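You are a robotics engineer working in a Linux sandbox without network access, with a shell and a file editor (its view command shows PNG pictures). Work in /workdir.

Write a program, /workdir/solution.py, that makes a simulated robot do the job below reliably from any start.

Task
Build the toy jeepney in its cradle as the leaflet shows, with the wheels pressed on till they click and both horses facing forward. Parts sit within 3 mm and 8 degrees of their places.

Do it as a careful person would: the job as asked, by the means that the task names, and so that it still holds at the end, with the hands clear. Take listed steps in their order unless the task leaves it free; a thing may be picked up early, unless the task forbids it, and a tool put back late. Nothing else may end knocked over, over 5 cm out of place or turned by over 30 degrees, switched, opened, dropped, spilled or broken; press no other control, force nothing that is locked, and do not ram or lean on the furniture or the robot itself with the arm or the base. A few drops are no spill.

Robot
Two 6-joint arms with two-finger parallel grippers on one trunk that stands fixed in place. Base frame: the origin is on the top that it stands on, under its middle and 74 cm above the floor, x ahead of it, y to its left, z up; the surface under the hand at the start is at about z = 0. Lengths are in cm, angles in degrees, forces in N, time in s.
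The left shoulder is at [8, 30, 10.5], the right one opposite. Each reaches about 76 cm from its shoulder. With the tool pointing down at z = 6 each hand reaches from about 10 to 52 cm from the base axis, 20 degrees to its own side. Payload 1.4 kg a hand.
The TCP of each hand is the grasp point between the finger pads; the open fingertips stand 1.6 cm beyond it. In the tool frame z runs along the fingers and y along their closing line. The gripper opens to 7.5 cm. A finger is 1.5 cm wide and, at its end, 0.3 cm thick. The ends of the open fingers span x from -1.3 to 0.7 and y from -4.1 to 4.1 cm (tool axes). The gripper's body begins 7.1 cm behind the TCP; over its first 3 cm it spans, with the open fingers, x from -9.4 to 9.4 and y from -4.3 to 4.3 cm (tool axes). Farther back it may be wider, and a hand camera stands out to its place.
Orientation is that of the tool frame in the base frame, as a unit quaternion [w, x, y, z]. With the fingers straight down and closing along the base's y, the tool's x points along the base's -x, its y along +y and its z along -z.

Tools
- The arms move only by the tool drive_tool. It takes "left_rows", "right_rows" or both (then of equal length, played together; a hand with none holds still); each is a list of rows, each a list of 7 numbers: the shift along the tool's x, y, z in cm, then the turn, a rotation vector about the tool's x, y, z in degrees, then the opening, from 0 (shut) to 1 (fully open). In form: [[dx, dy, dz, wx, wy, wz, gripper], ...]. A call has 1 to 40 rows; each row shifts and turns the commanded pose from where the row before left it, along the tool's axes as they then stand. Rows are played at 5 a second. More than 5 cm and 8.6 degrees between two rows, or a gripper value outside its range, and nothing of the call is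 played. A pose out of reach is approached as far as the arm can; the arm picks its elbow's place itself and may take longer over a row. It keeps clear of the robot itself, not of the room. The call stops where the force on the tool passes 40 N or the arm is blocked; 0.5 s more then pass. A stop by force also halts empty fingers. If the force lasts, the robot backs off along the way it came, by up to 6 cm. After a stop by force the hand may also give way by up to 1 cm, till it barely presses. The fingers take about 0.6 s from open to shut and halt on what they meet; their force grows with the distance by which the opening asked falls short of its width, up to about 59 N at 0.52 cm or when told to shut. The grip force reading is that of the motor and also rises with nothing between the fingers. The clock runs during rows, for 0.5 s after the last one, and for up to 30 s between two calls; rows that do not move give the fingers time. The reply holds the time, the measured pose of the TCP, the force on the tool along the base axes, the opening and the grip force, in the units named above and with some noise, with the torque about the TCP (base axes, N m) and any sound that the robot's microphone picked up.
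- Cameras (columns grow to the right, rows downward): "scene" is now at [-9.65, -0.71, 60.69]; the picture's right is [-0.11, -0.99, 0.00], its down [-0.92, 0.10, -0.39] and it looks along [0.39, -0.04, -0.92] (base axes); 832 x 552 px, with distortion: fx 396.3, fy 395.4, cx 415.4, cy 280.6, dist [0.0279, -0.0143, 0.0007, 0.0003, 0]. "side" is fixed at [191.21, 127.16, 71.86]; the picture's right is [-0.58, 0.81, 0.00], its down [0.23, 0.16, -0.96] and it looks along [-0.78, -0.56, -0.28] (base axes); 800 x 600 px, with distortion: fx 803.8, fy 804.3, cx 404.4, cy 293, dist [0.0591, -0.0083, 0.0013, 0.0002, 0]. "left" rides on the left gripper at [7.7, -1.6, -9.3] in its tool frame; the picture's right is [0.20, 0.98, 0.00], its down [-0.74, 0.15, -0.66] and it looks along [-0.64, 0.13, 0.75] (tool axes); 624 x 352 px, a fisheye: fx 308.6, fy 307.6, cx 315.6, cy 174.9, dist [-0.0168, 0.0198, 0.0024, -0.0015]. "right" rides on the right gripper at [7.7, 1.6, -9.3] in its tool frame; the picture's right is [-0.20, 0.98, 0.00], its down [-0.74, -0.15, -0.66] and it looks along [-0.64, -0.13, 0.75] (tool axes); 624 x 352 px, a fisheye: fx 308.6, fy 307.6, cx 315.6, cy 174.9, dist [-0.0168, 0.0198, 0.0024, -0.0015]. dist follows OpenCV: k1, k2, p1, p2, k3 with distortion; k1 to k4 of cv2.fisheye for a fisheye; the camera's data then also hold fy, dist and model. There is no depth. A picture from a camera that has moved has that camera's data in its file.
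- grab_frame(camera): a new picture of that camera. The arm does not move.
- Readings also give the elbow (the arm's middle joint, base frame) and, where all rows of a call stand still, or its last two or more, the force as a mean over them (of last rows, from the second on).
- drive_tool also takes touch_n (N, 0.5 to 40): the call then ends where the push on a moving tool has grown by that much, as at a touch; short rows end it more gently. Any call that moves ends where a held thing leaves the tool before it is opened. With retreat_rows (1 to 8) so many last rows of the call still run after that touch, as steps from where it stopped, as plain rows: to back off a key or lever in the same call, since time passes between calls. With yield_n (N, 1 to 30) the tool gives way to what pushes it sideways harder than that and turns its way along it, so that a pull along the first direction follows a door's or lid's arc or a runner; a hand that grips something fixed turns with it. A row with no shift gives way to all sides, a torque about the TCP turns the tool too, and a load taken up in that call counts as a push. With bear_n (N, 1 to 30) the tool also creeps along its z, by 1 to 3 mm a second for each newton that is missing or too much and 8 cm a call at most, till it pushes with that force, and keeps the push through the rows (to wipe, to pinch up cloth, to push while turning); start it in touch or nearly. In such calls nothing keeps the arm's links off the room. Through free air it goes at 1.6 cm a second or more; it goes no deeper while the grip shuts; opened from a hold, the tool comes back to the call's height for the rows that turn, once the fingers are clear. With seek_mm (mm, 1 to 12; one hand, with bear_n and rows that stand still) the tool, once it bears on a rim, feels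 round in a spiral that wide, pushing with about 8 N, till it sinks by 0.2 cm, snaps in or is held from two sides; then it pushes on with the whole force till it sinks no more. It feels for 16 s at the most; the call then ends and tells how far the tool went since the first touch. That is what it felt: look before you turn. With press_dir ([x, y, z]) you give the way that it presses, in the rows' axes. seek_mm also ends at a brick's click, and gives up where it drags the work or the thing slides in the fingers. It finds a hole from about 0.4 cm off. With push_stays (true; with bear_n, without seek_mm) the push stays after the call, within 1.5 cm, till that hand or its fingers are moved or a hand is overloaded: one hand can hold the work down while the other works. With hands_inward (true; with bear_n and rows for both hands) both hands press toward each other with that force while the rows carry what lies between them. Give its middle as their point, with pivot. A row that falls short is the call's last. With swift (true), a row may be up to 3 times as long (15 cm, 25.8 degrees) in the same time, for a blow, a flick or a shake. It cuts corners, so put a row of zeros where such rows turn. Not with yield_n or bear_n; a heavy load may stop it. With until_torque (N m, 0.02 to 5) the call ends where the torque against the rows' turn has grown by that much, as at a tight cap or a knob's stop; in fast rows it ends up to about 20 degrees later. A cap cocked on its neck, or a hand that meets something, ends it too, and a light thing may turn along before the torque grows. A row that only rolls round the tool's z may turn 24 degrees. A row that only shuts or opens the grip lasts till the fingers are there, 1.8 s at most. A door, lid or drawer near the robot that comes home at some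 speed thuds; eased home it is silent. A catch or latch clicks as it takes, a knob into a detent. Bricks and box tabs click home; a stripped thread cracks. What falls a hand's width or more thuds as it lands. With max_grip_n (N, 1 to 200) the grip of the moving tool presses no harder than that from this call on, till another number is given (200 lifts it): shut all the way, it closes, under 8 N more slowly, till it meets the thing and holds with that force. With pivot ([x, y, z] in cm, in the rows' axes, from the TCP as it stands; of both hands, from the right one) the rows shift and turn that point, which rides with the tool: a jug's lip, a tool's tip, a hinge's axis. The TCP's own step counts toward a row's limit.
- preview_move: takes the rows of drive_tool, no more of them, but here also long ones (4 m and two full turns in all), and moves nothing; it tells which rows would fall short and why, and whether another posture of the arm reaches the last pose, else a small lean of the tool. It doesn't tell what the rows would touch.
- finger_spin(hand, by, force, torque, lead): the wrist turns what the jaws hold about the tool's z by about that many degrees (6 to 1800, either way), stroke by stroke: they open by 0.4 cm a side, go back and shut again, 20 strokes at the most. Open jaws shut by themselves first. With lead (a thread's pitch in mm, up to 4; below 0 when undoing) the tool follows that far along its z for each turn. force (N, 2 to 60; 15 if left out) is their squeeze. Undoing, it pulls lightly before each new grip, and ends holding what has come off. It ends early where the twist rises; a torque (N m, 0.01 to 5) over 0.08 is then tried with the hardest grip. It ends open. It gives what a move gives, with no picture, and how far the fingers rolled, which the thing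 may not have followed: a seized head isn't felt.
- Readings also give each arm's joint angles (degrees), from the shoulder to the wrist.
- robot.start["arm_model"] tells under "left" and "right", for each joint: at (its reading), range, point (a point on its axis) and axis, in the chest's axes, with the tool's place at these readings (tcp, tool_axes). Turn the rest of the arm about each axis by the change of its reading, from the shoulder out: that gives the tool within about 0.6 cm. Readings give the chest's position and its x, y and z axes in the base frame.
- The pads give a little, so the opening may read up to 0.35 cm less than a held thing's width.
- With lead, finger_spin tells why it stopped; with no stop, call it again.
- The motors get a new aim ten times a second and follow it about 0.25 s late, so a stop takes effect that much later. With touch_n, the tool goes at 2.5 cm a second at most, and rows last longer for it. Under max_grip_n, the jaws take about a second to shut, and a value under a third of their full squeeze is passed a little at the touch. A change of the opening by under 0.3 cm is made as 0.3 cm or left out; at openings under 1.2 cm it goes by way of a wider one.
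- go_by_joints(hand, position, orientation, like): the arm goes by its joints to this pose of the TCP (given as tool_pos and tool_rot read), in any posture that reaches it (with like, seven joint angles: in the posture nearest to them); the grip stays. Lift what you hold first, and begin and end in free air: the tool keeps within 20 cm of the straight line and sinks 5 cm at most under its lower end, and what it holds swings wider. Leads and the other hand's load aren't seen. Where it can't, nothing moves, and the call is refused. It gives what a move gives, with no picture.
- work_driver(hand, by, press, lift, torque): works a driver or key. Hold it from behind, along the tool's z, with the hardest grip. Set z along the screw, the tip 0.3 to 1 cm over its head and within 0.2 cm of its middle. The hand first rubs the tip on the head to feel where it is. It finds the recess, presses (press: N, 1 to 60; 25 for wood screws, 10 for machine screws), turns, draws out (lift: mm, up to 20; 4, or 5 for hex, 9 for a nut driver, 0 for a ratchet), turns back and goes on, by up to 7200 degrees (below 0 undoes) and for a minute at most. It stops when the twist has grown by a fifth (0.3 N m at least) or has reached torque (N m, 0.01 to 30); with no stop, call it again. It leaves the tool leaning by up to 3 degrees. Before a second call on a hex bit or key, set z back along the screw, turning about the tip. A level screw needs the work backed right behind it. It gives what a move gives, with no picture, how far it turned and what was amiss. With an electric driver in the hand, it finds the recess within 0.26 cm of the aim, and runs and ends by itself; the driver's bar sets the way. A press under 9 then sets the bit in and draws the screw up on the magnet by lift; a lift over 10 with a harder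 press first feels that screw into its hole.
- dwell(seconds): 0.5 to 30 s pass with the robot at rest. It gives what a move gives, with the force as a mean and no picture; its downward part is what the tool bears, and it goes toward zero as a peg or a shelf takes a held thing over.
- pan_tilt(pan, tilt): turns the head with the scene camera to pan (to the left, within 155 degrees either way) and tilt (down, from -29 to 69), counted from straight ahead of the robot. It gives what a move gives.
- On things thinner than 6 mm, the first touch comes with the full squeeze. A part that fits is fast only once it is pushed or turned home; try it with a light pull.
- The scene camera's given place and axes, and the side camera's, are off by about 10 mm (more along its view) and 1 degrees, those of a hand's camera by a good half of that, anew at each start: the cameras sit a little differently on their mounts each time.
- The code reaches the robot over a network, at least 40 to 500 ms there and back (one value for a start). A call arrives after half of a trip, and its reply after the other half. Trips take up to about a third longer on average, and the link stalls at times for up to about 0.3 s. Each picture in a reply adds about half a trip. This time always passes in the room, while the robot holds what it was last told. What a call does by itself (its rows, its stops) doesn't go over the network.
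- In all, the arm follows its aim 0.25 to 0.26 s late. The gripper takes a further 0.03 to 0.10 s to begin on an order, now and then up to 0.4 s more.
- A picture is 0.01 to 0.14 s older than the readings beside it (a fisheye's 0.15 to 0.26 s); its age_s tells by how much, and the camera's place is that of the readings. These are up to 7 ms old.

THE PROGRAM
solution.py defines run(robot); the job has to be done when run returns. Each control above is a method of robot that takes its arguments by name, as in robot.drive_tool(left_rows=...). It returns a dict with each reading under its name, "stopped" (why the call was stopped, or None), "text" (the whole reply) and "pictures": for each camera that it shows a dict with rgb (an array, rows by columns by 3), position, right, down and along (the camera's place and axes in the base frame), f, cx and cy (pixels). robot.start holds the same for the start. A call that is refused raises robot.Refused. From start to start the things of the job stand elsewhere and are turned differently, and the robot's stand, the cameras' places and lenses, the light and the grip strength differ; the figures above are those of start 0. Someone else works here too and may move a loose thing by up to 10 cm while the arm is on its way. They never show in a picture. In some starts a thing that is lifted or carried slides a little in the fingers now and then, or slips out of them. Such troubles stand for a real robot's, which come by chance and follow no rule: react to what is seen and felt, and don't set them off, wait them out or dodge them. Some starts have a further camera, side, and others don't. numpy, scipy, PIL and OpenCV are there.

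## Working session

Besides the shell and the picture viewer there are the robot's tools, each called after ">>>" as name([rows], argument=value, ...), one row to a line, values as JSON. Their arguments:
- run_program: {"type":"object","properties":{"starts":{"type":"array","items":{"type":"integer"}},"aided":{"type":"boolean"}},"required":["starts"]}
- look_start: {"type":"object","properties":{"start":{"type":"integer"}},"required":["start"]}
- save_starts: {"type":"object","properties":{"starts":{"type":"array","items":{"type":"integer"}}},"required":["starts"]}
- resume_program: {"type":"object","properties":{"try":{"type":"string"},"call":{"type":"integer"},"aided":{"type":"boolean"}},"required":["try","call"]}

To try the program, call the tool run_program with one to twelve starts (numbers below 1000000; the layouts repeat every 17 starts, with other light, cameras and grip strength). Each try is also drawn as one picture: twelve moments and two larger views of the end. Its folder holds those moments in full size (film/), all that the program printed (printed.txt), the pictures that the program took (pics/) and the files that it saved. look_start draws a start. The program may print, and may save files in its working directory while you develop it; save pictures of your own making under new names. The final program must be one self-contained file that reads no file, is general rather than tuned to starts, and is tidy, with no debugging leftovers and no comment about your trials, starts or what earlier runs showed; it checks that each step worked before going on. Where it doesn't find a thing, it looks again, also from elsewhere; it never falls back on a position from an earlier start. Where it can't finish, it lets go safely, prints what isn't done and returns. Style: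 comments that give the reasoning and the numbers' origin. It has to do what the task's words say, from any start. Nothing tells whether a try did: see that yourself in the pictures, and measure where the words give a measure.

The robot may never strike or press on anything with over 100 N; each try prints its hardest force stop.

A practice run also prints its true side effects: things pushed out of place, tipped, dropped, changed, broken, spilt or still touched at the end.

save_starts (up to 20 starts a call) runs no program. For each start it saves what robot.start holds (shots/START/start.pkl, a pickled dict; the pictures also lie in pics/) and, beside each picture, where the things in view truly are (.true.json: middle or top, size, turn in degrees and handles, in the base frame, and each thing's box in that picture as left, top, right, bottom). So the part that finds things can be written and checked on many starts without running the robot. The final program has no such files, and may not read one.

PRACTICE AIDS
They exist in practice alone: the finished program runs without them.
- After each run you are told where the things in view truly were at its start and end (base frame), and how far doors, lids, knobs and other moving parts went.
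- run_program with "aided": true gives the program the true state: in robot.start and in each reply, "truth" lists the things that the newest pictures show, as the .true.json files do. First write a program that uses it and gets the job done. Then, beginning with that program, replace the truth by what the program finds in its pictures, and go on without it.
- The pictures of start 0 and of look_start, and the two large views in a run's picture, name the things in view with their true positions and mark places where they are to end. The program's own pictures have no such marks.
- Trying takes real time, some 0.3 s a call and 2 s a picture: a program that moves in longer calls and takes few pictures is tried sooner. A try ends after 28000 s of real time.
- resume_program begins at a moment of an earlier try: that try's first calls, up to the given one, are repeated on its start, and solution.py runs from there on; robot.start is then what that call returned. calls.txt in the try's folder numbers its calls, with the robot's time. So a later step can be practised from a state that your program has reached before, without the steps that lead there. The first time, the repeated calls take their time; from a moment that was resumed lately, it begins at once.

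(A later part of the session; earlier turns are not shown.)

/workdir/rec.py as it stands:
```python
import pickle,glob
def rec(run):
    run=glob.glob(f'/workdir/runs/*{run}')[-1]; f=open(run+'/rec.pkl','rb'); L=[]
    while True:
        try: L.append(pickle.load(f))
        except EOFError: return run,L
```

>>> run_program(starts=[161,158,162,169,168,153,155,156,166,167,165,157], aided=true)

```text
start 161: the program ran to its end; ended at 1313 s after 618 calls; force stops 1, the hardest at 40 N; side effects: none; picture: runs/019_start161/film.png
truly, at the start (base frame, cm): side panel middle [58.0, 28.7, 3.9], turned -44.0 degrees; toy horse middle [68.3, 19.9, 2.6], turned 46.0 degrees; toy bench middle [68.1, 33.3, 1.1], turned 158.0 degrees; side panel middle [23.4, 2.5, 3.9], turned -56.0 degrees; toy horse middle [30.4, -9.0, 2.6], turned -146.0 degrees; toy bench middle [69.9, 48.1, 1.1], turned 2.0 degrees; windscreen middle [63.0, 14.3, 3.9], turned -44.0 degrees; toy bonnet middle [52.3, 53.6, 2.0], turned -52.0 degrees; toy roof middle [21.1, -23.9, 1.5], turned -36.0 degrees; route sign middle [14.3, -9.9, 1.3], turned -122.0 degrees; toy wheel middle [49.4, 25.9, 3.0], turned -43.0 degrees; toy wheel middle [55.5, 20.0, 3.0], turned -43.0 degrees; toy wheel middle [27.6, 10.6, 3.0], turned 124.0 degrees; toy wheel middle [32.4, 3.5, 3.0], turned 124.0 degrees; jeepney chassis middle [43.2, 13.4, 3.8], turned -45.0 degrees; parts board middle [58.1, 23.1, 0.8], turned -134.0 degrees
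truly, at the end (base frame, cm): side panel middle [48.7, 13.0, 7.9], turned -45.0 degrees; toy horse middle [36.7, 22.0, 10.0], turned -45.0 degrees; toy bench middle [48.6, 10.8, 5.9], turned 136.0 degrees; side panel middle [43.7, 8.0, 7.9], turned -44.0 degrees; toy horse middle [34.4, 19.8, 10.0], turned -45.0 degrees; toy bench middle [45.9, 8.0, 5.9], turned -45.0 degrees; windscreen middle [40.1, 16.5, 7.9], turned -44.0 degrees; toy bonnet middle [37.0, 19.5, 6.8], turned -45.0 degrees; toy roof middle [45.4, 11.1, 11.9], turned -44.0 degrees; route sign middle [40.3, 16.0, 12.9], turned -44.0 degrees; toy wheel middle [40.4, 23.3, 3.0], turned -45.0 degrees; toy wheel middle [51.8, 12.0, 3.0], turned -45.0 degrees; toy wheel middle [33.3, 16.0, 3.0], turned 135.0 degrees; toy wheel middle [44.7, 4.8, 3.0], turned -45.0 degrees
The jeepney is built.

start 158: the program ran to its end; ended at 998 s after 536 calls; force stops 0; side effects: none; picture: runs/019_start158/film.png
truly, at the start (base frame, cm): side panel middle [51.8, 39.0, 3.9], turned -48.0 degrees; toy horse middle [61.3, 29.4, 2.6], turned 42.0 degrees; toy bench middle [36.6, 60.5, 1.1], turned -164.0 degrees; side panel middle [17.2, 9.4, 3.9], turned -46.0 degrees; toy horse middle [26.1, -0.8, 2.6], turned -136.0 degrees; toy bench middle [68.2, 43.1, 1.1], turned 90.0 degrees; windscreen middle [55.6, 24.3, 3.9], turned -48.0 degrees; toy bonnet middle [76.9, 56.3, 2.0], turned 143.0 degrees; toy roof middle [11.8, -11.7, 1.5], turned 21.0 degrees; route sign middle [20.8, 10.0, 2.1], turned -146.0 degrees; toy wheel middle [43.0, 36.9, 3.0], turned -48.0 degrees; toy wheel middle [48.6, 30.5, 3.0], turned -48.0 degrees; toy wheel middle [20.0, 18.0, 3.0], turned 134.0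 degrees; toy wheel middle [25.9, 11.9, 3.0], turned 134.0 degrees; jeepney leaflet middle [61.1, 1.2, 13.3], turned -134.0 degrees; parts board middle [22.9, 9.3, 0.8], turned -136.0 degrees
truly, at the end (base frame, cm): side panel middle [48.7, 20.0, 7.9], turned -45.0 degrees; toy horse middle [36.8, 29.1, 10.0], turned -45.0 degrees; toy bench middle [45.9, 15.1, 5.9], turned 136.0 degrees; side panel middle [43.7, 15.0, 7.9], turned -45.0 degrees; toy horse middle [31.7, 4.6, 2.6], turned -136.0 degrees; toy bench middle [48.7, 17.8, 5.9], turned 135.0 degrees; windscreen middle [40.1, 23.5, 7.9], turned -45.0 degrees; toy bonnet middle [37.0, 26.6, 6.8], turned -45.0 degrees; toy roof middle [45.5, 18.3, 11.9], turned -45.0 degrees; route sign middle [40.5, 23.4, 12.9], turned -44.0 degrees; toy wheel middle [40.5, 30.3, 3.0], turned 135.0 degrees; toy wheel middle [51.9, 19.1, 3.0], turned 135.0 degrees; toy wheel middle [33.3, 23.1, 3.0], turned 135.0 degrees; toy wheel middle [44.7, 11.9, 3.0], turned 135.0 degrees; jeepney chassis middle [43.2, 20.5, 3.8], turned -45.0 degrees; parts board middle [51.7, 33.4, 0.8], turned -138.0 degrees
The jeepney is built.
    axis = tuple(normalize_axis_index(ax, ndim, argname) for ax in axis)
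                 ~~~~~~~~~~~~~~~~~~~~^^^^^^^^^^^^^^^^^^^
numpy.exceptions.AxisError: axis 0 is out of bounds for array of dimension 0

start 162: the program ran to its end; ended at 1353 s after 614 calls; force stops 0; side effects: none; picture: runs/019_start162/film.png
truly, at the start (base frame, cm): side panel middle [53.4, 43.2, 3.9], turned -45.0 degrees; toy horse middle [63.5, 34.2, 2.6], turned 45.0 degrees; toy bench middle [61.0, 49.3, 1.1], turned -24.0 degrees; side panel middle [25.4, 7.4, 3.9], turned -26.0 degrees; toy horse middle [37.2, 0.7, 2.6], turned -116.0 degrees; toy bench middle [54.1, 21.7, 1.1], turned -42.0 degrees; windscreen middle [58.1, 28.7, 3.9], turned -45.0 degrees; toy bonnet middle [76.1, 41.0, 2.0], turned 29.0 degrees; toy roof middle [20.1, -15.9, 1.5], turned 46.0 degrees; route sign middle [15.5, 1.8, 1.3], turned 7.0 degrees; toy wheel middle [44.7, 40.5, 3.0], turned -45.0 degrees; toy wheel middle [50.8, 34.6, 3.0], turned -45.0 degrees; toy wheel middle [25.1, 16.4, 3.0], turned 154.0 degrees; toy wheel middle [32.7, 12.7, 3.0], turned 154.0 degrees; parts board middle [30.8, 9.2, 0.8], turned -116.0 degrees; jeepney leaflet middle [63.1, -1.8, 13.3], turned -137.0 degrees
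truly, at the end (base frame, cm): side panel middle [48.7, 20.1, 7.9], turned -44.0 degrees; toy horse middle [36.7, 28.9, 10.0], turned -45.0 degrees; toy bench middle [48.6, 17.9, 5.9], turned -44.0 degrees; side panel middle [43.7, 15.0, 7.9], turned -45.0 degrees; toy horse middle [32.8, 24.9, 7.7], turned -45.0 degrees; toy bench middle [45.9, 15.1, 5.9], turned -44.0 degrees; windscreen middle [40.1, 23.5, 7.9], turned -44.0 degrees; toy bonnet middle [37.0, 26.5, 6.8], turned -45.0 degrees; toy roof middle [45.6, 18.1, 11.9], turned -44.0 degrees; route sign middle [40.5, 23.0, 12.9], turned 136.0 degrees; toy wheel middle [40.4, 30.3, 3.0], turned -44.0 degrees; toy wheel middle [51.9, 19.1, 3.0], turned -44.0 degrees; toy wheel middle [33.3, 23.0, 3.0], turned 136.0 degrees; toy wheel middle [44.8, 11.8, 3.0], turned 136.0 degrees
The jeepney is built.
drop test: ^^^^^^^^^^^^^^^^^^^^^^^^
  File "/workdir/devrun.py", line 112, in drop_horse
    B.mount(horse); B.make_good(list(B.seats)[6:]); B.clear_hands(); verdict('again')
    ~~~~~~~^^^^^^^
  File "/workdir/src/n_builder.py", line 376, in mount
    raise Defeat(reason)
load.Defeat: the horse was not found

start 169: the program ran to its end; ended at 1307 s after 627 calls; force stops 0; side effects: none; picture: runs/019_start169/film.png
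truly, at the start (base frame, cm): side panel middle [56.3, 33.2, 3.9], turned -50.0 degrees; toy horse middle [65.5, 23.3, 2.6], turned 40.0 degrees; toy bench middle [61.4, 42.3, 1.1], turned 113.0 degrees; side panel middle [14.6, 5.5, 3.9], turned -29.0 degrees; toy horse middle [26.1, -1.7, 2.6], turned -119.0 degrees; toy bench middle [80.7, 30.8, 1.1], turned 3.0 degrees; windscreen middle [59.7, 18.3, 3.9], turned -50.0 degrees; toy bonnet middle [68.6, 51.9, 2.0], turned 37.0 degrees; toy roof middle [24.4, -22.9, 1.5], turned 77.0 degrees; route sign middle [60.6, 8.7, 1.3], turned -35.0 degrees; toy wheel middle [47.4, 31.3, 3.0], turned -50.0 degrees; toy wheel middle [52.9, 24.8, 3.0], turned -50.0 degrees; toy wheel middle [14.8, 14.6, 3.0], turned 151.0 degrees; toy wheel middle [22.2, 10.5, 3.0], turned 151.0 degrees; jeepney chassis middle [43.2, 13.4, 3.8], turned -45.0 degrees; parts board middle [55.8, 27.5, 0.8], turned -140.0 degrees
truly, at the end (base frame, cm): side panel middle [48.7, 12.9, 7.9], turned -45.0 degrees; toy horse middle [33.2, 2.8, 0.9], turned -121.0 degrees; toy bench middle [45.9, 8.0, 5.9], turned 135.0 degrees; side panel middle [43.7, 7.9, 7.9], turned -45.0 degrees; toy horse middle [34.5, 19.6, 10.0], turned -45.0 degrees; toy bench middle [48.6, 10.8, 5.9], turned -45.0 degrees; windscreen middle [40.1, 16.4, 7.9], turned -45.0 degrees; toy bonnet middle [37.0, 19.4, 6.8], turned -45.0 degrees; toy roof middle [45.6, 11.0, 11.9], turned -45.0 degrees; route sign middle [40.6, 16.0, 12.9], turned -45.0 degrees; toy wheel middle [40.5, 23.2, 3.0], turned -45.0 degrees; toy wheel middle [51.9, 12.0, 3.0], turned 135.0 degrees; toy wheel middle [33.3, 16.0, 3.0], turned 135.0 degrees; toy wheel middle [44.7, 4.7, 3.0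], turned -45.0 degrees; parts board middle [20.3, 6.9, 0.8], turned -119.0 degrees; jeepney chassis middle [43.2, 13.3, 3.8], turned -45.0 degrees
The jeepney is built.
    axis = tuple(normalize_axis_index(ax, ndim, argname) for ax in axis)
                 ~~~~~~~~~~~~~~~~~~~~^^^^^^^^^^^^^^^^^^^
numpy.exceptions.AxisError: axis 0 is out of bounds for array of dimension 0

start 168: the program ran to its end; ended at 1374 s after 588 calls; force stops 0; side effects: none; picture: runs/019_start168/film.png
truly, at the start (base frame, cm): side panel middle [51.2, 40.7, 3.9], turned -41.0 degrees; toy horse middle [61.8, 32.3, 2.6], turned 49.0 degrees; toy bench middle [68.4, 41.9, 1.1], turned -179.0 degrees; side panel middle [17.0, 4.5, 3.9], turned -42.0 degrees; toy horse middle [26.5, -5.0, 2.6], turned -132.0 degrees; toy bench middle [28.9, 49.7, 1.1], turned -66.0 degrees; windscreen middle [56.7, 26.5, 3.9], turned -41.0 degrees; toy bonnet middle [56.5, 60.9, 2.0], turned -76.0 degrees; toy roof middle [14.6, -13.3, 1.5], turned 145.0 degrees; route sign middle [21.6, 33.3, 1.3], turned 145.0 degrees; toy wheel middle [42.7, 37.5, 3.0], turned -41.0 degrees; toy wheel middle [49.1, 31.9, 3.0], turned -41.0 degrees; toy wheel middle [19.1, 13.4, 3.0], turned 138.0 degrees; toy wheel middle [25.4, 7.7, 3.0], turned 138.0 degrees; jeepney leaflet middle [55.3, 0.7, 13.3], turned -140.0 degrees; parts board middle [22.6, 4.8, 0.8], turned -132.0 degrees
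truly, at the end (base frame, cm): side panel middle [41.7, 20.1, 7.9], turned -44.0 degrees; toy horse middle [29.6, 29.1, 10.0], turned -45.0 degrees; toy bench middle [41.6, 17.9, 5.9], turned 136.0 degrees; side panel middle [36.7, 15.0, 7.9], turned -44.0 degrees; toy horse middle [25.7, 24.7, 7.7], turned -45.0 degrees; toy bench middle [38.9, 15.1, 5.9], turned 136.0 degrees; windscreen middle [33.1, 23.5, 7.9], turned -44.0 degrees; toy bonnet middle [29.9, 26.6, 6.8], turned -44.0 degrees; toy roof middle [38.6, 18.2, 11.9], turned -44.0 degrees; route sign middle [33.6, 23.1, 12.9], turned 136.0 degrees; toy wheel middle [33.3, 30.3, 3.0], turned -44.0 degrees; toy wheel middle [44.8, 19.1, 3.0], turned -44.0 degrees; toy wheel middle [26.2, 23.0, 3.0], turned 136.0 degrees; toy wheel middle [37.7, 11.8, 3.0], turned 136.0 degrees; parts board middle [22.6, 4.9, 0.8], turned -132.0 degrees; jeepney leaflet middle [55.3, 0.7, 13.3], turned -140.0 degrees
The jeepney is built.
time up in drop test

start 153: the program ran to its end; ended at 1691 s after 623 calls; force stops 0; side effects: none; picture: runs/019_start153/film.png
truly, at the start (base frame, cm): side panel middle [37.3, 23.8, 3.9], turned -50.0 degrees; toy horse middle [46.6, 14.0, 2.6], turned 40.0 degrees; toy bench middle [60.1, 12.7, 1.1], turned 65.0 degrees; side panel middle [8.5, -16.2, 3.9], turned -42.0 degrees; toy horse middle [18.1, -25.6, 2.6], turned -132.0 degrees; toy bench middle [59.3, 21.9, 1.1], turned -135.0 degrees; windscreen middle [40.7, 9.0, 3.9], turned -50.0 degrees; toy bonnet middle [39.5, 42.0, 2.0], turned -93.0 degrees; toy roof middle [-9.7, -25.1, 1.5], turned -150.0 degrees; route sign middle [36.2, 4.0, 1.3], turned -144.0 degrees; toy wheel middle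 [28.4, 21.9, 3.0], turned -50.0 degrees; toy wheel middle [33.9, 15.4, 3.0], turned -50.0 degrees; toy wheel middle [10.6, -7.3, 3.0], turned 138.0 degrees; toy wheel middle [17.0, -13.0, 3.0], turned 138.0 degrees; parts board middle [36.8, 18.1, 0.8], turned -140.0 degrees; jeepney leaflet middle [43.5, -23.8, 13.3], turned -134.0 degrees
truly, at the end (base frame, cm): side panel middle [34.5, -1.1, 7.9], turned -45.0 degrees; toy horse middle [24.5, 9.8, 7.7], turned -44.0 degrees; toy bench middle [34.5, -3.3, 5.9], turned -45.0 degrees; side panel middle [29.5, -6.1, 7.9], turned -45.0 degrees; toy horse middle [20.4, 5.7, 10.0], turned -45.0 degrees; toy bench middle [31.7, -6.1, 5.9], turned 135.0 degrees; windscreen middle [26.0, 2.4, 7.9], turned -45.0 degrees; toy bonnet middle [22.9, 5.5, 6.8], turned -45.0 degrees; toy roof middle [31.4, -3.0, 11.9], turned -45.0 degrees; route sign middle [26.4, 2.0, 12.9], turned 135.0 degrees; toy wheel middle [26.4, 9.2, 3.0], turned -45.0 degrees; toy wheel middle [37.7, -2.1, 3.0], turned -45.0 degrees; toy wheel middle [19.2, 2.0, 3.0], turned 135.0 degrees; toy wheel middle [30.5, -9.3, 3.0], turned -45.0 degrees; parts board middle [37.0, 18.0, 0.8], turned -140.0 degrees; jeepney chassis middle [29.1, -0.7, 3.8], turned -45.0 degrees
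The jeepney is built.
time up in drop test

start 155: the program ran to its end; ended at 1205 s after 581 calls; force stops 0; side effects: none; picture: runs/019_start155/film.png
truly, at the start (base frame, cm): side panel middle [54.2, 37.0, 3.9], turned -44.0 degrees; toy horse middle [64.5, 28.2, 2.6], turned 46.0 degrees; toy bench middle [56.9, 12.0, 1.1], turned 158.0 degrees; side panel middle [21.6, 2.3, 3.9], turned -43.0 degrees; toy horse middle [31.0, -7.4, 2.6], turned -133.0 degrees; toy bench middle [76.0, 17.6, 1.1], turned -127.0 degrees; windscreen middle [59.2, 22.6, 3.9], turned -44.0 degrees; toy bonnet middle [74.8, 37.4, 2.0], turned 136.0 degrees; toy roof middle [18.6, -16.8, 1.5], turned -79.0 degrees; route sign middle [45.2, 25.2, 1.3], turned 67.0 degrees; toy wheel middle [45.6, 34.1, 3.0], turned -43.0 degrees; toy wheel middle [51.8, 28.3, 3.0], turned -43.0 degrees; toy wheel middle [23.9, 11.1, 3.0], turned 137.0 degrees; toy wheel middle [30.1, 5.3, 3.0], turned 137.0 degrees; jeepney chassis middle [43.2, 13.4, 3.8], turned -45.0 degrees; parts board middle [54.4, 31.3, 0.8], turned -134.0 degrees
truly, at the end (base frame, cm): side panel middle [48.7, 13.0, 7.9], turned -44.0 degrees; toy horse middle [22.7, 3.4, 1.6], turned -43.0 degrees; toy bench middle [48.6, 10.8, 5.9], turned 136.0 degrees; side panel middle [43.7, 8.0, 7.9], turned -44.0 degrees; toy horse middle [34.5, 19.7, 10.0], turned -45.0 degrees; toy bench middle [45.9, 8.0, 5.9], turned 135.0 degrees; windscreen middle [40.1, 16.4, 7.9], turned -44.0 degrees; toy bonnet middle [37.0, 19.4, 6.8], turned -45.0 degrees; toy roof middle [45.6, 11.1, 11.9], turned -44.0 degrees; route sign middle [40.5, 16.1, 12.9], turned 136.0 degrees; toy wheel middle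 [40.4, 23.2, 3.0], turned -44.0 degrees; toy wheel middle [51.8, 12.0, 3.0], turned 136.0 degrees; toy wheel middle [33.3, 16.0, 3.0], turned 136.0 degrees; toy wheel middle [44.7, 4.8, 3.0], turned -44.0 degrees; parts board middle [27.3, 2.5, 0.8], turned -133.0 degrees; jeepney chassis middle [43.2, 13.4, 3.8], turned -44.0 degrees
The jeepney is built.
    axis = tuple(normalize_axis_index(ax, ndim, argname) for ax in axis)
                 ~~~~~~~~~~~~~~~~~~~~^^^^^^^^^^^^^^^^^^^
numpy.exceptions.AxisError: axis 0 is out of bounds for array of dimension 0

start 156: the program ran to its end; ended at 1666 s after 730 calls; force stops 0; side effects: none; picture: runs/019_start156/film.png
truly, at the start (base frame, cm): side panel middle [58.2, 33.5, 3.9], turned -55.0 degrees; toy horse middle [66.6, 22.9, 2.6], turned 35.0 degrees; toy bench middle [79.4, 28.9, 1.1], turned -64.0 degrees; side panel middle [24.1, 1.7, 3.9], turned -45.0 degrees; toy horse middle [33.2, -8.3, 2.6], turned -135.0 degrees; toy bench middle [79.2, 47.6, 1.1], turned 165.0 degrees; windscreen middle [60.3, 18.4, 3.9], turned -55.0 degrees; toy bonnet middle [42.8, 55.9, 2.0], turned -21.0 degrees; toy roof middle [26.3, -17.3, 1.5], turned 121.0 degrees; route sign middle [33.5, 28.8, 1.3], turned -151.0 degrees; toy wheel middle [49.2, 32.3, 3.0], turned -55.0 degrees; toy wheel middle [54.1, 25.4, 3.0], turned -55.0 degrees; toy wheel middle [26.8, 10.4, 3.0], turned 135.0 degrees; toy wheel middle [32.8, 4.4, 3.0], turned 135.0 degrees; jeepney chassis middle [46.7, 16.9, 3.8], turned -45.0 degrees; parts board middle [57.3, 27.9, 0.8], turned -145.0 degrees
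truly, at the end (base frame, cm): side panel middle [52.2, 16.6, 7.9], turned -44.0 degrees; toy horse middle [40.2, 25.5, 10.0], turned -44.0 degrees; toy bench middle [49.4, 11.6, 5.9], turned -44.0 degrees; side panel middle [47.2, 11.5, 7.9], turned -44.0 degrees; toy horse middle [36.3, 21.2, 7.7], turned -45.0 degrees; toy bench middle [52.2, 14.4, 5.9], turned 136.0 degrees; windscreen middle [43.6, 20.0, 7.9], turned -44.0 degrees; toy bonnet middle [40.5, 23.0, 6.8], turned -44.0 degrees; toy roof middle [49.1, 14.7, 11.9], turned -45.0 degrees; route sign middle [44.0, 19.6, 12.9], turned -44.0 degrees; toy wheel middle [43.9, 26.8, 3.0], turned -44.0 degrees; toy wheel middle [55.4, 15.6, 3.0], turned 136.0 degrees; toy wheel middle [36.8, 19.5, 3.0], turned 136.0 degrees
The jeepney is built.
time up in drop test

start 166: the program ran to its end; ended at 1954 s after 817 calls; force stops 0; side effects: none; picture: runs/019_start166/film.png
truly, at the start (base frame, cm): side panel middle [50.8, 49.5, 3.9], turned -50.0 degrees; toy horse middle [60.0, 39.5, 2.6], turned 40.0 degrees; toy bench middle [65.9, 28.3, 1.1], turned -46.0 degrees; side panel middle [21.8, 11.1, 3.9], turned -39.0 degrees; toy horse middle [31.8, 2.0, 2.6], turned -129.0 degrees; toy bench middle [73.9, 51.6, 1.1], turned -48.0 degrees; windscreen middle [54.0, 34.6, 3.9], turned -50.0 degrees; toy bonnet middle [61.9, 51.9, 2.0], turned -129.0 degrees; toy roof middle [20.8, -14.3, 1.5], turned -141.0 degrees; route sign middle [25.7, 24.4, 0.4], turned 152.0 degrees; toy wheel middle [41.9, 47.6, 3.0], turned -50.0 degrees; toy wheel middle [47.3, 41.1, 3.0], turned -50.0 degrees; toy wheel middle [23.6, 20.0, 3.0], turned 141.0 degrees; toy wheel middle [30.1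, 14.7, 3.0], turned 141.0 degrees; parts board middle [50.3, 43.8, 0.8], turned -140.0 degrees; jeepney leaflet middle [62.1, -0.9, 13.3], turned -140.0 degrees
truly, at the end (base frame, cm): side panel middle [48.6, 20.0, 7.9], turned -45.0 degrees; toy horse middle [36.7, 29.1, 10.0], turned -45.0 degrees; toy bench middle [48.6, 17.8, 5.9], turned -44.0 degrees; side panel middle [43.6, 15.0, 7.9], turned -45.0 degrees; toy horse middle [21.5, 11.4, 2.6], turned -39.0 degrees; toy bench middle [45.9, 15.1, 5.9], turned 135.0 degrees; windscreen middle [40.1, 23.5, 7.9], turned -45.0 degrees; toy bonnet middle [37.0, 26.6, 6.8], turned -44.0 degrees; toy roof middle [45.5, 17.9, 11.9], turned -45.0 degrees; route sign middle [40.5, 22.9, 12.9], turned 136.0 degrees; toy wheel middle [40.4, 30.3, 3.0], turned -45.0 degrees; toy wheel middle [51.8, 19.1, 3.0], turned 135.0 degrees; toy wheel middle [33.3, 23.1, 3.0], turned 135.0 degrees; toy wheel middle [44.7, 11.9, 3.0], turned 135.0 degrees; parts board middle [27.5, 11.7, 0.8], turned -129.0 degrees; jeepney chassis middle [43.2, 20.5, 3.8], turned -45.0 degrees
The jeepney is built.
time up in drop test

start 167: the program ran to its end; ended at 1176 s after 520 calls; force stops 0; side effects: none; picture: runs/019_start167/film.png
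truly, at the start (base frame, cm): side panel middle [45.5, 20.0, 3.9], turned -42.0 degrees; toy horse middle [56.0, 11.5, 2.6], turned 48.0 degrees; toy bench middle [42.0, 34.7, 1.1], turned 108.0 degrees; side panel middle [12.4, -13.2, 3.9], turned -51.0 degrees; toy horse middle [20.3, -24.2, 2.6], turned -141.0 degrees; toy bench middle [74.8, 18.1, 1.1], turned 46.0 degrees; windscreen middle [50.8, 5.8, 3.9], turned -42.0 degrees; toy bonnet middle [55.2, 37.7, 2.0], turned -130.0 degrees; toy roof middle [-9.0, -22.3, 1.5], turned -127.0 degrees; route sign middle [5.2, 8.2, 1.3], turned 6.0 degrees; toy wheel middle [36.9, 16.9, 3.0], turned -42.0 degrees; toy wheel middle [43.3, 11.2, 3.0], turned -42.0 degrees; toy wheel middle [16.0, -4.9, 3.0], turned 129.0 degrees; toy wheel middle [21.3, -11.5, 3.0], turned 129.0 degrees; parts board middle [45.8, 14.3, 0.8], turned -132.0 degrees; jeepney chassis middle [29.1, -0.8, 3.8], turned -45.0 degrees
truly, at the end (base frame, cm): side panel middle [34.5, -1.1, 7.9], turned -45.0 degrees; toy horse middle [12.3, -13.0, 2.6], turned -51.0 degrees; toy bench middle [31.8, -6.1, 5.9], turned 135.0 degrees; side panel middle [29.6, -6.3, 7.9], turned -45.0 degrees; toy horse middle [20.4, 5.6, 10.0], turned -44.0 degrees; toy bench middle [34.5, -3.4, 5.9], turned -45.0 degrees; windscreen middle [25.9, 2.3, 7.9], turned -45.0 degrees; toy bonnet middle [22.9, 5.4, 6.8], turned -44.0 degrees; toy roof middle [31.5, -3.0, 11.9], turned -45.0 degrees; route sign middle [26.4, 1.9, 12.9], turned -45.0 degrees; toy wheel middle [26.3, 9.1, 3.0], turned -45.0 degrees; toy wheel middle [37.7, -2.1, 3.0], turned 135.0 degrees; toy wheel middle [19.2, 1.9, 3.0], turned 135.0 degrees; toy wheel middle [30.6, -9.3, 3.0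], turned -45.0 degrees; parts board middle [18.0, -13.8, 0.8], turned -141.0 degrees; jeepney chassis middle [29.1, -0.7, 3.8], turned -45.0 degrees
The jeepney is built.
    axis = tuple(normalize_axis_index(ax, ndim, argname) for ax in axis)
                 ~~~~~~~~~~~~~~~~~~~~^^^^^^^^^^^^^^^^^^^
numpy.exceptions.AxisError: axis 0 is out of bounds for array of dimension 0

start 165: the program ran to its end; ended at 831 s after 470 calls; force stops 0; side effects: none; picture: runs/019_start165/film.png
truly, at the start (base frame, cm): side panel middle [21.9, 52.7, 3.9], turned -3.0 degrees; toy horse middle [35.4, 52.7, 2.6], turned 87.0 degrees; toy bench middle [10.0, 68.9, 1.1], turned 137.0 degrees; side panel middle [24.7, 12.5, 3.9], turned 6.0 degrees; toy horse middle [38.2, 13.1, 2.6], turned -84.0 degrees; toy bench middle [21.3, 75.6, 1.1], turned -10.0 degrees; windscreen middle [35.0, 45.1, 3.9], turned -3.0 degrees; toy bonnet middle [28.2, 63.8, 2.0], turned -171.0 degrees; toy roof middle [15.3, -2.9, 1.5], turned 134.0 degrees; route sign middle [29.8, 4.7, 1.3], turned 129.0 degrees; toy wheel middle [17.2, 45.0, 3.0], turned -3.0 degrees; toy wheel middle [25.7, 44.5, 3.0], turned -3.0 degrees; toy wheel middle [19.7, 20.0, 3.0], turned -175.0 degrees; toy wheel middle [28.1, 20.9, 3.0], turned -175.0 degrees; jeepney leaflet middle [53.3, 30.2, 13.3], turned -89.0 degrees; jeepney chassis middle [26.1, 35.0, 3.8], turned 0.0 degrees
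truly, at the end (base frame, cm): side panel middle [30.2, 38.6, 7.9], turned 0.0 degrees; toy horse middle [15.4, 39.2, 7.7], turned 0.0 degrees; toy bench middle [31.8, 33.2, 5.9], turned 1.0 degrees; side panel middle [30.3, 31.5, 7.9], turned 0.0 degrees; toy horse middle [15.3, 33.4, 10.0], turned 0.0 degrees; toy bench middle [31.7, 37.0, 5.9], turned -180.0 degrees; windscreen middle [21.7, 35.0, 7.9], turned 0.0 degrees; toy bonnet middle [17.3, 35.0, 6.8], turned 0.0 degrees; toy roof middle [29.4, 35.0, 11.9], turned 0.0 degrees; route sign middle [22.3, 35.0, 12.9], turned 180.0 degrees; toy wheel middle [17.2, 40.0, 3.0], turned 0.0 degrees; toy wheel middle [33.2, 40.2, 3.0], turned 0.0 degrees; toy wheel middle [17.2, 29.9, 3.0], turned -180.0 degrees; toy wheel middle [33.2, 30.0, 3.0], turned -180.0 degrees; jeepney chassis middle [26.1, 35.0, 3.8], turned 0.0 degrees; parts board middle [28.3, 16.9, 0.8], turned -85.0 degrees
The jeepney is built.
    axis = tuple(normalize_axis_index(ax, ndim, argname) for ax in axis)
                 ~~~~~~~~~~~~~~~~~~~~^^^^^^^^^^^^^^^^^^^
numpy.exceptions.AxisError: axis 0 is out of bounds for array of dimension 0

start 157: the program ran to its end; ended at 1474 s after 627 calls; force stops 0; side effects: none; picture: runs/019_start157/film.png
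truly, at the start (base frame, cm): side panel middle [55.0, 45.1, 3.9], turned -45.0 degrees; toy horse middle [65.0, 36.1, 2.6], turned 45.0 degrees; toy bench middle [54.7, 23.9, 1.1], turned 114.0 degrees; side panel middle [25.9, 4.1, 3.9], turned -27.0 degrees; toy horse middle [37.6, -2.7, 2.6], turned -117.0 degrees; toy bench middle [66.4, 46.4, 1.1], turned 149.0 degrees; windscreen middle [59.6, 30.6, 3.9], turned -45.0 degrees; toy bonnet middle [56.1, 61.3, 2.0], turned 63.0 degrees; toy roof middle [16.4, -8.4, 1.5], turned -51.0 degrees; route sign middle [41.9, 9.8, 1.8], turned -58.0 degrees; toy wheel middle [46.3, 42.5, 3.0], turned -45.0 degrees; toy wheel middle [52.3, 36.5, 3.0], turned -45.0 degrees; toy wheel middle [25.8, 13.2, 3.0], turned 153.0 degrees; toy wheel middle [33.3, 9.3, 3.0], turned 153.0 degrees; parts board middle [31.3, 5.8, 0.8], turned -117.0 degrees; jeepney leaflet middle [59.7, -2.1, 13.3], turned -133.0 degrees
truly, at the end (base frame, cm): side panel middle [48.7, 20.0, 7.9], turned -45.0 degrees; toy horse middle [65.1, 36.0, 2.6], turned 45.0 degrees; toy bench middle [46.0, 15.1, 5.9], turned -45.0 degrees; side panel middle [43.7, 15.0, 7.9], turned -45.0 degrees; toy horse middle [37.6, -2.7, 2.6], turned -117.0 degrees; toy bench middle [48.6, 17.8, 5.9], turned 135.0 degrees; windscreen middle [40.1, 23.5, 7.9], turned -45.0 degrees; toy bonnet middle [37.1, 26.6, 6.8], turned -45.0 degrees; toy roof middle [45.7, 18.2, 11.9], turned -45.0 degrees; route sign middle [45.7, 8.9, 0.7], turned -71.0 degrees; toy wheel middle [40.5, 30.3, 3.0], turned -45.0 degrees; toy wheel middle [51.9, 19.1, 3.0], turned -45.0 degrees; toy wheel middle [33.3, 23.0, 3.0], turned 135.0 degrees; toy wheel middle [44.7, 11.8, 3.0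], turned 135.0 degrees
Stopped, as the sign was not found. Not in place: sign, horse, horse.
```

```bash
cd /workdir && cat ev.sh && for d in runs/019_start*; do echo "== $d $(grep -c SETBACK $d/log.txt) $(grep 'END real' $d/log.txt | cut -c1-60) $(grep 'CHECKPOINT 14' $d/log.txt)"; done; grep -A30 Traceback runs/019_start158/log.txt | grep -v "^ *[~^]*$" | tail -24 | cut -c1-200
```

```text
grep -E "MOVE|SETBACK|CHECKP|   drag|NOWAY|stopped in|END|Error|WRONG|m    board |   early" $(ls -d runs/*$1)/log.txt | sed -E 's/ +/ /g; s/grip (-?[0-9.]+ ){3}\|/g/; s/CHECKPOINT/CK/; s/ call.*//; s/ [0-9.]+ [0-9.]+m / /; s/ g [-0-9. ]*skew/ sk/; s/ sk -?0 -?0 -?0//; s/MOVE //; s/SETBACK/!/; s/ cost//; s/ left / L /; s/ right / R /; s/ to / >/' | awk '/^CK/{printf "[%s]",$2; next}{printf "%s;", substr($0,1,90)}END{print ""}'
== runs/019_start153 2 END real 3259.5240273475647 cpu 165.35035183 CHECKPOINT 14 call 406
== runs/019_start155 2 END real 2796.8803491592407 cpu 182.790793213 CHECKPOINT 14 call 420
== runs/019_start156 4 END real 3308.747045516968 cpu 213.678034859 CHECKPOINT 14 call 498
== runs/019_start157 5 END real 4433.093807935715 cpu 271.29558093 
== runs/019_start158 3 END real 3147.5222597122192 cpu 161.973969375 CHECKPOINT 14 call 461
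== runs/019_start161 2 END real 2849.615839242935 cpu 143.877718176 CHECKPOINT 14 call 403
== runs/019_start162 3 END real 2710.612713098526 cpu 130.741630016 CHECKPOINT 14 call 385
== runs/019_start165 0 END real 2902.396478652954 cpu 136.924342772 CHECKPOINT 14 call 420
== runs/019_start166 4 END real 4104.723242521286 cpu 309.285547134 CHECKPOINT 14 call 432
== runs/019_start167 2 END real 3368.7132856845856 cpu 146.154999841 CHECKPOINT 14 call 438
== runs/019_start168 4 END real 2673.1276190280914 cpu 115.295049647 CHECKPOINT 14 call 382
== runs/019_start169 0 END real 3577.1254081726074 cpu 158.274976371 CHECKPOINT 14 call 515
Traceback (most recent call last):
  File "solution.py", line 12, in run
    R.limit=min(R.t0+60*105,time.time()+60*30); drop_horse(keep[0],int(os.getcwd().split('start')[-1]))
  File "/workdir/devrun.py", line 112, in drop_horse
    B.mount(horse); B.make_good(list(B.seats)[6:]); B.clear_hands(); verdict('again')
  File "/workdir/src/n_builder.py", line 362, in mount
    self.take_stock(part.chain + seat.holder.chain)
  File "/workdir/src/n_builder.py", line 333, in take_stock
    self.search(thing)
  File "/workdir/src/k_scout.py", line 211, in search
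    if not any(self.spotted(shot, thing) for shot in self.sweep(thing, shots)):
  File "/workdir/src/k_scout.py", line 211, in <genexpr>
    if not any(self.spotted(shot, thing) for shot in self.sweep(thing, shots)):
  File "/workdir/src/k_scout.py", line 247, in spotted
    return self.find_horse(shot, thing)
  File "/workdir/src/k_scout.py", line 263, in find_horse
    score, T = self.world.fit_horse(shots, middle)
  File "/workdir/src/f_world.py", line 230, in fit_horse
    looks = np.clip(looks - np.median(looks[bare] if bare.any() else 0, axis=0), -0.6, 0.3) * bare[..., None]
```

```bash
cd /workdir && for d in runs/019_start*; do echo "== $d"; awk '/^END real/{exit} {print}' $d/log.txt | grep -E "SETBACK|WRONG|drag " | cut -c1-110; done
```

```text
== runs/019_start153
== runs/019_start155
 139  246.1  18.2m    drag 4.15 78.36 22.36 3.04 -5.76 -3.97 0.00 5.82 0.86 3.04 2.05 0.48 0.28
 234  390.4  28.2m    drag 8.01 77.81 36.39 4.84 -8.88 1.45 0.00 -2.82 -1.85 4.84 -0.87 -2.29 1.32
 400  668.4  44.2m    SETBACK the horse can't be taken as planned
== runs/019_start156
  70  150.1  10.9m    SETBACK something is in the way
 160  301.8  23.0m    drag 7.35 79.12 28.52 3.03 -8.64 2.53 0.00 -0.00 -0.45 3.03 -0.92 -2.39 1.62
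 171  327.4  24.3m    drag 5.71 74.88 24.07 1.72 -6.37 6.36 0.00 -7.44 -1.33 1.72 -0.98 -2.52 1.40
 184  364.1  26.2m    SETBACK the bench can't be taken as planned
 214  405.9  29.0m    drag 6.94 76.97 48.15 2.87 -7.94 -4.24 0.00 2.00 -0.73 2.89 1.94 -0.83 -0.83
== runs/019_start157
 143  318.5  21.8m    SETBACK the bench is not where it was
 415  935.3  51.7m    SETBACK the panel does not sit right
 542 1210.0  63.8m    SETBACK the sign was not found
 584 1334.8  68.6m    SETBACK the sign was not found
 625 1465.4  73.6m    SETBACK the sign was not found
== runs/019_start158
 147  225.5  18.7m    drag 7.20 70.61 43.56 2.40 -8.55 2.80 0.00 0.57 -2.74 2.42 1.96 0.75 -0.19
 165  264.6  21.1m    SETBACK the bench sits in the fingers otherwise than planned
 219  352.5  27.7m    drag 6.29 75.87 54.49 4.90 -5.76 -6.92 0.00 -0.43 1.66 4.91 -0.37 -2.30 1.36
 234  383.6  29.3m    drag 8.15 75.25 49.45 4.68 -8.61 -2.63 0.00 -3.53 -1.91 4.70 -0.79 -2.35 1.36
 367  637.5  43.2m    SETBACK the roof does not sit right
 370  648.5  43.5m    SETBACK the roof has been moved
== runs/019_start161
 218  370.4  28.7m    SETBACK a part slipped out of the fingers
== runs/019_start162
 188  299.4  23.8m    drag 7.41 75.18 41.32 4.80 -8.94 1.02 0.00 -0.32 1.14 4.81 -0.76 2.07 -0.82
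== runs/019_start165
== runs/019_start166
 133  220.5  16.5m    drag 8.24 73.88 52.47 3.07 -8.56 -2.78 0.00 0.20 -0.53 3.09 -0.89 -2.50 1.53
 200  343.3  25.1m    SETBACK the bench sits in the fingers otherwise than planned
 441  801.4  51.5m    WRONG roof
 469  856.0  53.9m    WRONG sign
 514  937.7  57.8m    WRONG horse
== runs/019_start167
 152  288.0  21.3m    drag 8.14 76.89 17.53 2.45 -8.86 1.58 0.00 1.74 -2.20 2.45 -0.40 2.38 -1.26
 344  673.9  43.9m    SETBACK the roof does not sit right
 353  696.0  44.8m    SETBACK the roof does not lie right on the walls
== runs/019_start168
== runs/019_start169
 153  267.7  20.9m    drag 5.45 79.44 28.71 2.60 -6.44 6.28 0.00 -0.90 -2.16 2.61 -1.25 1.71 -0.85
 367  663.7  44.5m    WRONG panel
```

```bash
cd /workdir && grep -h "VERDICT end" runs/019_start*/log.txt | cut -c1-520 | head -12; echo; bash ev.sh 019_start157; echo; bash ev.sh 019_start166 | cut -c1-1500
```

```text
VERDICT end no chassis
VERDICT end no chassis
VERDICT end no chassis
VERDICT end no chassis
VERDICT end no chassis
VERDICT end no chassis
VERDICT end no chassis
VERDICT end no chassis
VERDICT end no chassis
VERDICT end no chassis
VERDICT end no chassis
VERDICT end no chassis

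[0] 66 wheel L 1.5 >chassis;[1] 85 wheel L 3.5 >chassis;[2] 104 wheel L 2.4 >chassis;[3] 123 wheel L 0.9 >chassis;[4] 141 bench L 1.2 >chassis; 143 ! the bench is not where it was; 146 bench L 1.6 sk 1 0 5 >chassis;[5] 166 bench L 10.5 >table; 186 bench L 0.9 >chassis;[6] 209 windscreen L 2.6 >chassis; 216 board 1.62 ;[7] 229 bonnet L 4.7 sk 5 -0 9 >chassis;[8] 378 early horse 0.20 0.20; 378 early horse 1.61 1.61; 378 panel L 0.5 >chassis; 415 ! the panel does not sit right; 415 panel L 0.7 >chassis;[9] 437 panel L 2.5 sk -8 0 3 >chassis;[10] 466 roof L 0.5 >chassis;[11] 542 ! the sign was not found; 584 ! the sign was not found; 625 ! the sign was not found;END real 4433.093807935715 cpu 271.29558093;

[0] 25 wheel L 0.7 >chassis;[1] 47 wheel L 3.1 >chassis;[2] 68 wheel L 0.6 >chassis;[3] 88 wheel L 0.9 >chassis;[4] 109 bonnet L 7.0 >table; 133 drag 8.24 73.88 52.47 3.07 -8.56 -2.78 0.00 0.20 -0.53 3.09 -0.89 -2.50 1.53; 146 bench L 11.6 sk 6 0 5 >table; 163 bench L 0.6 >chassis;[5] 186 bench L 7.1 sk -15 0 5 >chassis; 200 ! the bench sits in the fingers otherwise than planned; 200 bench L 6.2 sk -177 -1 31 >table; 209 bench L 0.9 >chassis;[6] 233 windscreen L 0.5 >chassis; 239 board 0.89 ;[7] 253 bonnet L 4.8 sk 7 0 19 >chassis;[8] 273 early sign 3.54 3.54; 273 early horse 0.04 0.04; 273 early horse 0.89 0.89; 273 panel L 0.5 >chassis;[9] 293 panel L 2.5 sk -8 0 3 >chassis;[10] 324 roof L 2.5 >chassis;[11] 347 sign L 22.2 >table; 366 sign L 12.2 >roof;[12] 395 horse L 0.4 >bonnet;[13] 415 horse L 3.1 >bonnet;[14] 441 WRONG roof; 441 roof L 0.5 >chassis; 469 WRONG sign; 469 sign L 2.2 >roof; 514 WRONG horse; 526 horse L 20.4 >table; 548 horse L 12.3 >table; 568 horse L 3.1 >bonnet;END real 4104.723242521286 cpu 309.285547134;NOWAY L [-83.59 21.05 93.1 31.77 -0.52 94.69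] [-85.81 17. 83.96 43.4 0.89 -67.36] clear [2; 670 ! no view of the place; 738 ! the horse was not found; 816 ! the horse was not found;
```

View /workdir/runs/019_start157/film.png

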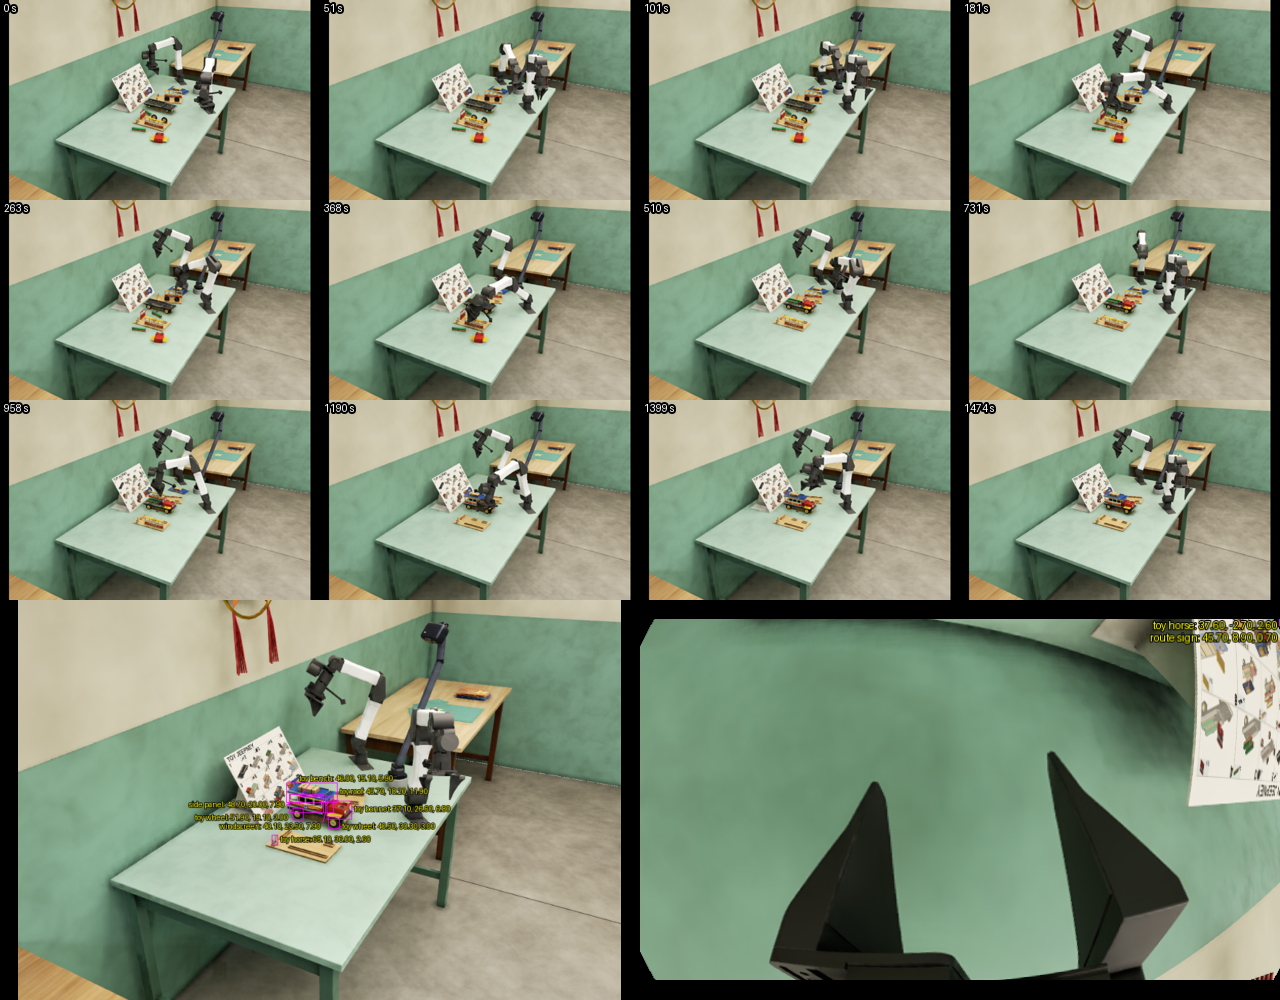

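```bash
cd /workdir && cat tr.py; python tr.py 019_start157 0.3 sign | cut -c1-200; grep -n "fit sign" runs/019_start157/log.txt | cut -c1-80 | head -40; cat zm.py; cat ov.py
```

```text
# truth changes over a run: tr.py RUN [min move]
import sys,numpy as np
from rec import rec
run,L=rec(sys.argv[1]); th=float(sys.argv[2]) if len(sys.argv)>2 else .5; flt=sys.argv[3:]
last={}
for n,(k,a,r) in enumerate(L):
    for t in r.get('truth',[]):
        if flt and not any(x in t['name'] for x in flt): continue
        c=np.array(t['centre']); key=t['name']; P=last.setdefault(key,[])
        d=[np.linalg.norm(c-p[0])+abs((t['yaw']-p[1]+180)%360-180)/15 for p in P]
        if not d or min(d)>th: P.append((c,t['yaw'])); print(n,key,c,t['yaw'],t['size'],t['foot_top_z'])
0 route sign [41.9  9.8  1.8] -58.0 [0.7, 5.2, 2.6] [0.0, 3.5]
132 route sign [45.8  8.8  0.7] -79.0 [0.7, 5.2, 2.6] [0.0, 1.5]
386 route sign [45.7  8.8  0.7] -73.0 [0.7, 5.2, 2.6] [0.0, 1.5]
29:  20   23.1   1.7m   fit sign 24 13 153 0.00/-0.0
30:  20   23.1   1.7m   fit sign 22 15 -29 0.00/-0.0
31:  20   23.1   1.7m   fit sign 21 14 -28 0.00/-0.0
32:  20   23.1   1.8m   fit sign 24 13 153 0.00/-0.0
33:  20   23.1   1.8m   fit sign 50 47 51 0.37/0.8
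34:  20   23.1   1.8m   fit sign 50 39 110 0.28/0.2
35:  20   23.1   1.8m   fit sign 21 9 58 0.32/0.5
36:  20   23.1   1.8m   fit sign 16 -10 0 0.00/-0.0
43:  26   62.4   3.7m   fit sign 27 8 0 0.00/-0.0
44:  26   62.4   3.7m   fit sign 56 31 -30 0.36/0.8
45:  26   62.4   3.7m   fit sign 64 32 144 0.00/-0.0
46:  26   62.4   3.7m   fit sign 35 -3 -4 0.00/-0.0
49:  28   65.7   4.0m   fit sign 29 11 154 0.00/-0.0
50:  28   65.7   4.0m   fit sign 42 2 152 0.76/3.7
51:  28   65.7   4.0m   fit sign 31 -2 63 1.00/7.2
54:  30   70.5   4.3m   fit sign 31 10 151 0.00/-0.0
55:  30   70.5   4.3m   fit sign 42 9 111 0.66/3.5
56:  30   70.5   4.3m   fit sign 36 5 -106 0.00/-0.0
57:  30   70.5   4.4m   fit sign 41 1 130 0.57/3.3
62:  32   77.4   4.8m   fit sign 62 37 32 0.00/-0.0
63:  32   77.4   4.9m   fit sign 50 44 -52 0.00/-0.0
64:  32   77.4   4.9m   fit sign 66 32 132 0.43/1.8
65:  32   77.4   4.9m   fit sign 47 41 49 0.47/2.0
68:  34   84.5   5.4m   fit sign 15 -10 60 0.00/-0.0
84:  49  142.6   9.1m   fit sign 15 -10 41 0.50/2.2
85:  49  142.6   9.1m   fit sign 22 6 79 0.37/0.9
91:  54  159.0  10.0m   fit sign 36 1 23 0.00/-0.0
92:  54  159.0  10.0m   fit sign 35 -1 68 0.67/3.0
96:  57  170.1  10.6m   fit sign 40 9 160 0.53/2.4
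100:  60  180.9  11.2m   fit sign 48 47 -142 0.00/-0.0
101:  60  180.9  11.2m   fit sign 31 10 156 0.58/2.6
102:  60  180.9  11.2m   fit sign 35 4 -5 0.00/-0.0
103:  60  180.9  11.2m   fit sign 49 40 53 0.43/2.0
104:  60  180.9  11.2m   fit sign 64 39 -173 0.00/-0.0
105:  60  180.9  11.2m   fit sign 26 17 -68 0.76/3.1
110:  64  191.4  11.8m   fit sign 47 48 -62 0.00/-0.0
111:  64  191.4  11.8m   fit sign 60 37 78 0.00/-0.0
114:  66  198.0  12.3m   fit sign 16 -9 110 0.00/-0.0
380: 255  487.8  33.5m   fit sign 21 14 -30 0.36/1.5
381: 255  487.8  33.5m   fit sign 43 9 107 0.54/3.0
# zm.py RUN x y z from to [r=] [x=] : crops around a place in all pictures
from load import *
from rec import rec
a=sys.argv[2:]; o=dict(x.split('=') for x in a if '=' in x); P=np.array(a[:3],float); n0,n1=map(int,a[3:5]); r_=int(o.get('r',40)); sc=float(o.get('x',3))
run,L=rec(sys.argv[1]); ims=[];ls=[]
for n in range(n0,min(n1+1,len(L))):
    for p in L[n][2].get('pictures',{}).values():
        X=np.array([p['right'],p['down'],p['along']])@(P-p['position']); l=Lens(p); u=l.project(X)
        if l.shows(u,5) and np.linalg.norm(X)<float(o.get('d',45)):
            im=cv2.getRectSubPix(p['rgb'],(2*r_,2*r_),tuple(map(float,u))); ims.append(cv2.resize(im,None,fx=sc,fy=sc,interpolation=cv2.INTER_CUBIC)); ls.append(f'{n} d{np.linalg.norm(X):.0f}')
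mont(ims[:int(o.get('n',15))],int(o.get('cols',5)),ls); print(ls)
# overlays of looks: ov.py run n1 n2 ... [x=scale] [c=x,y,w,h] [raw] [cols=3]
from load import *
a=sys.argv[2:]; o=dict(x.split('=') for x in a if '=' in x); run=glob.glob(f'/workdir/runs/*{sys.argv[1]}')[-1]; ims=[]; ns=[x for x in a if x.isdigit()]
sc=float(o.get('x',1)); crop=eval(o['c']) if 'c' in o else None
for n in ns:
    im,lens,scene=pickle.load(open(f'{run}/o{int(n):04d}.pkl','rb')); lens.image=im
    ims.append(draw(None,Shot(None,None,None,lens),sc,crop,float(o.get('g',.75)),[] if 'raw' in a else [(Shape(s),T) for s,T in scene]))
mont(ims,int(o.get('cols',3)),ns)
```

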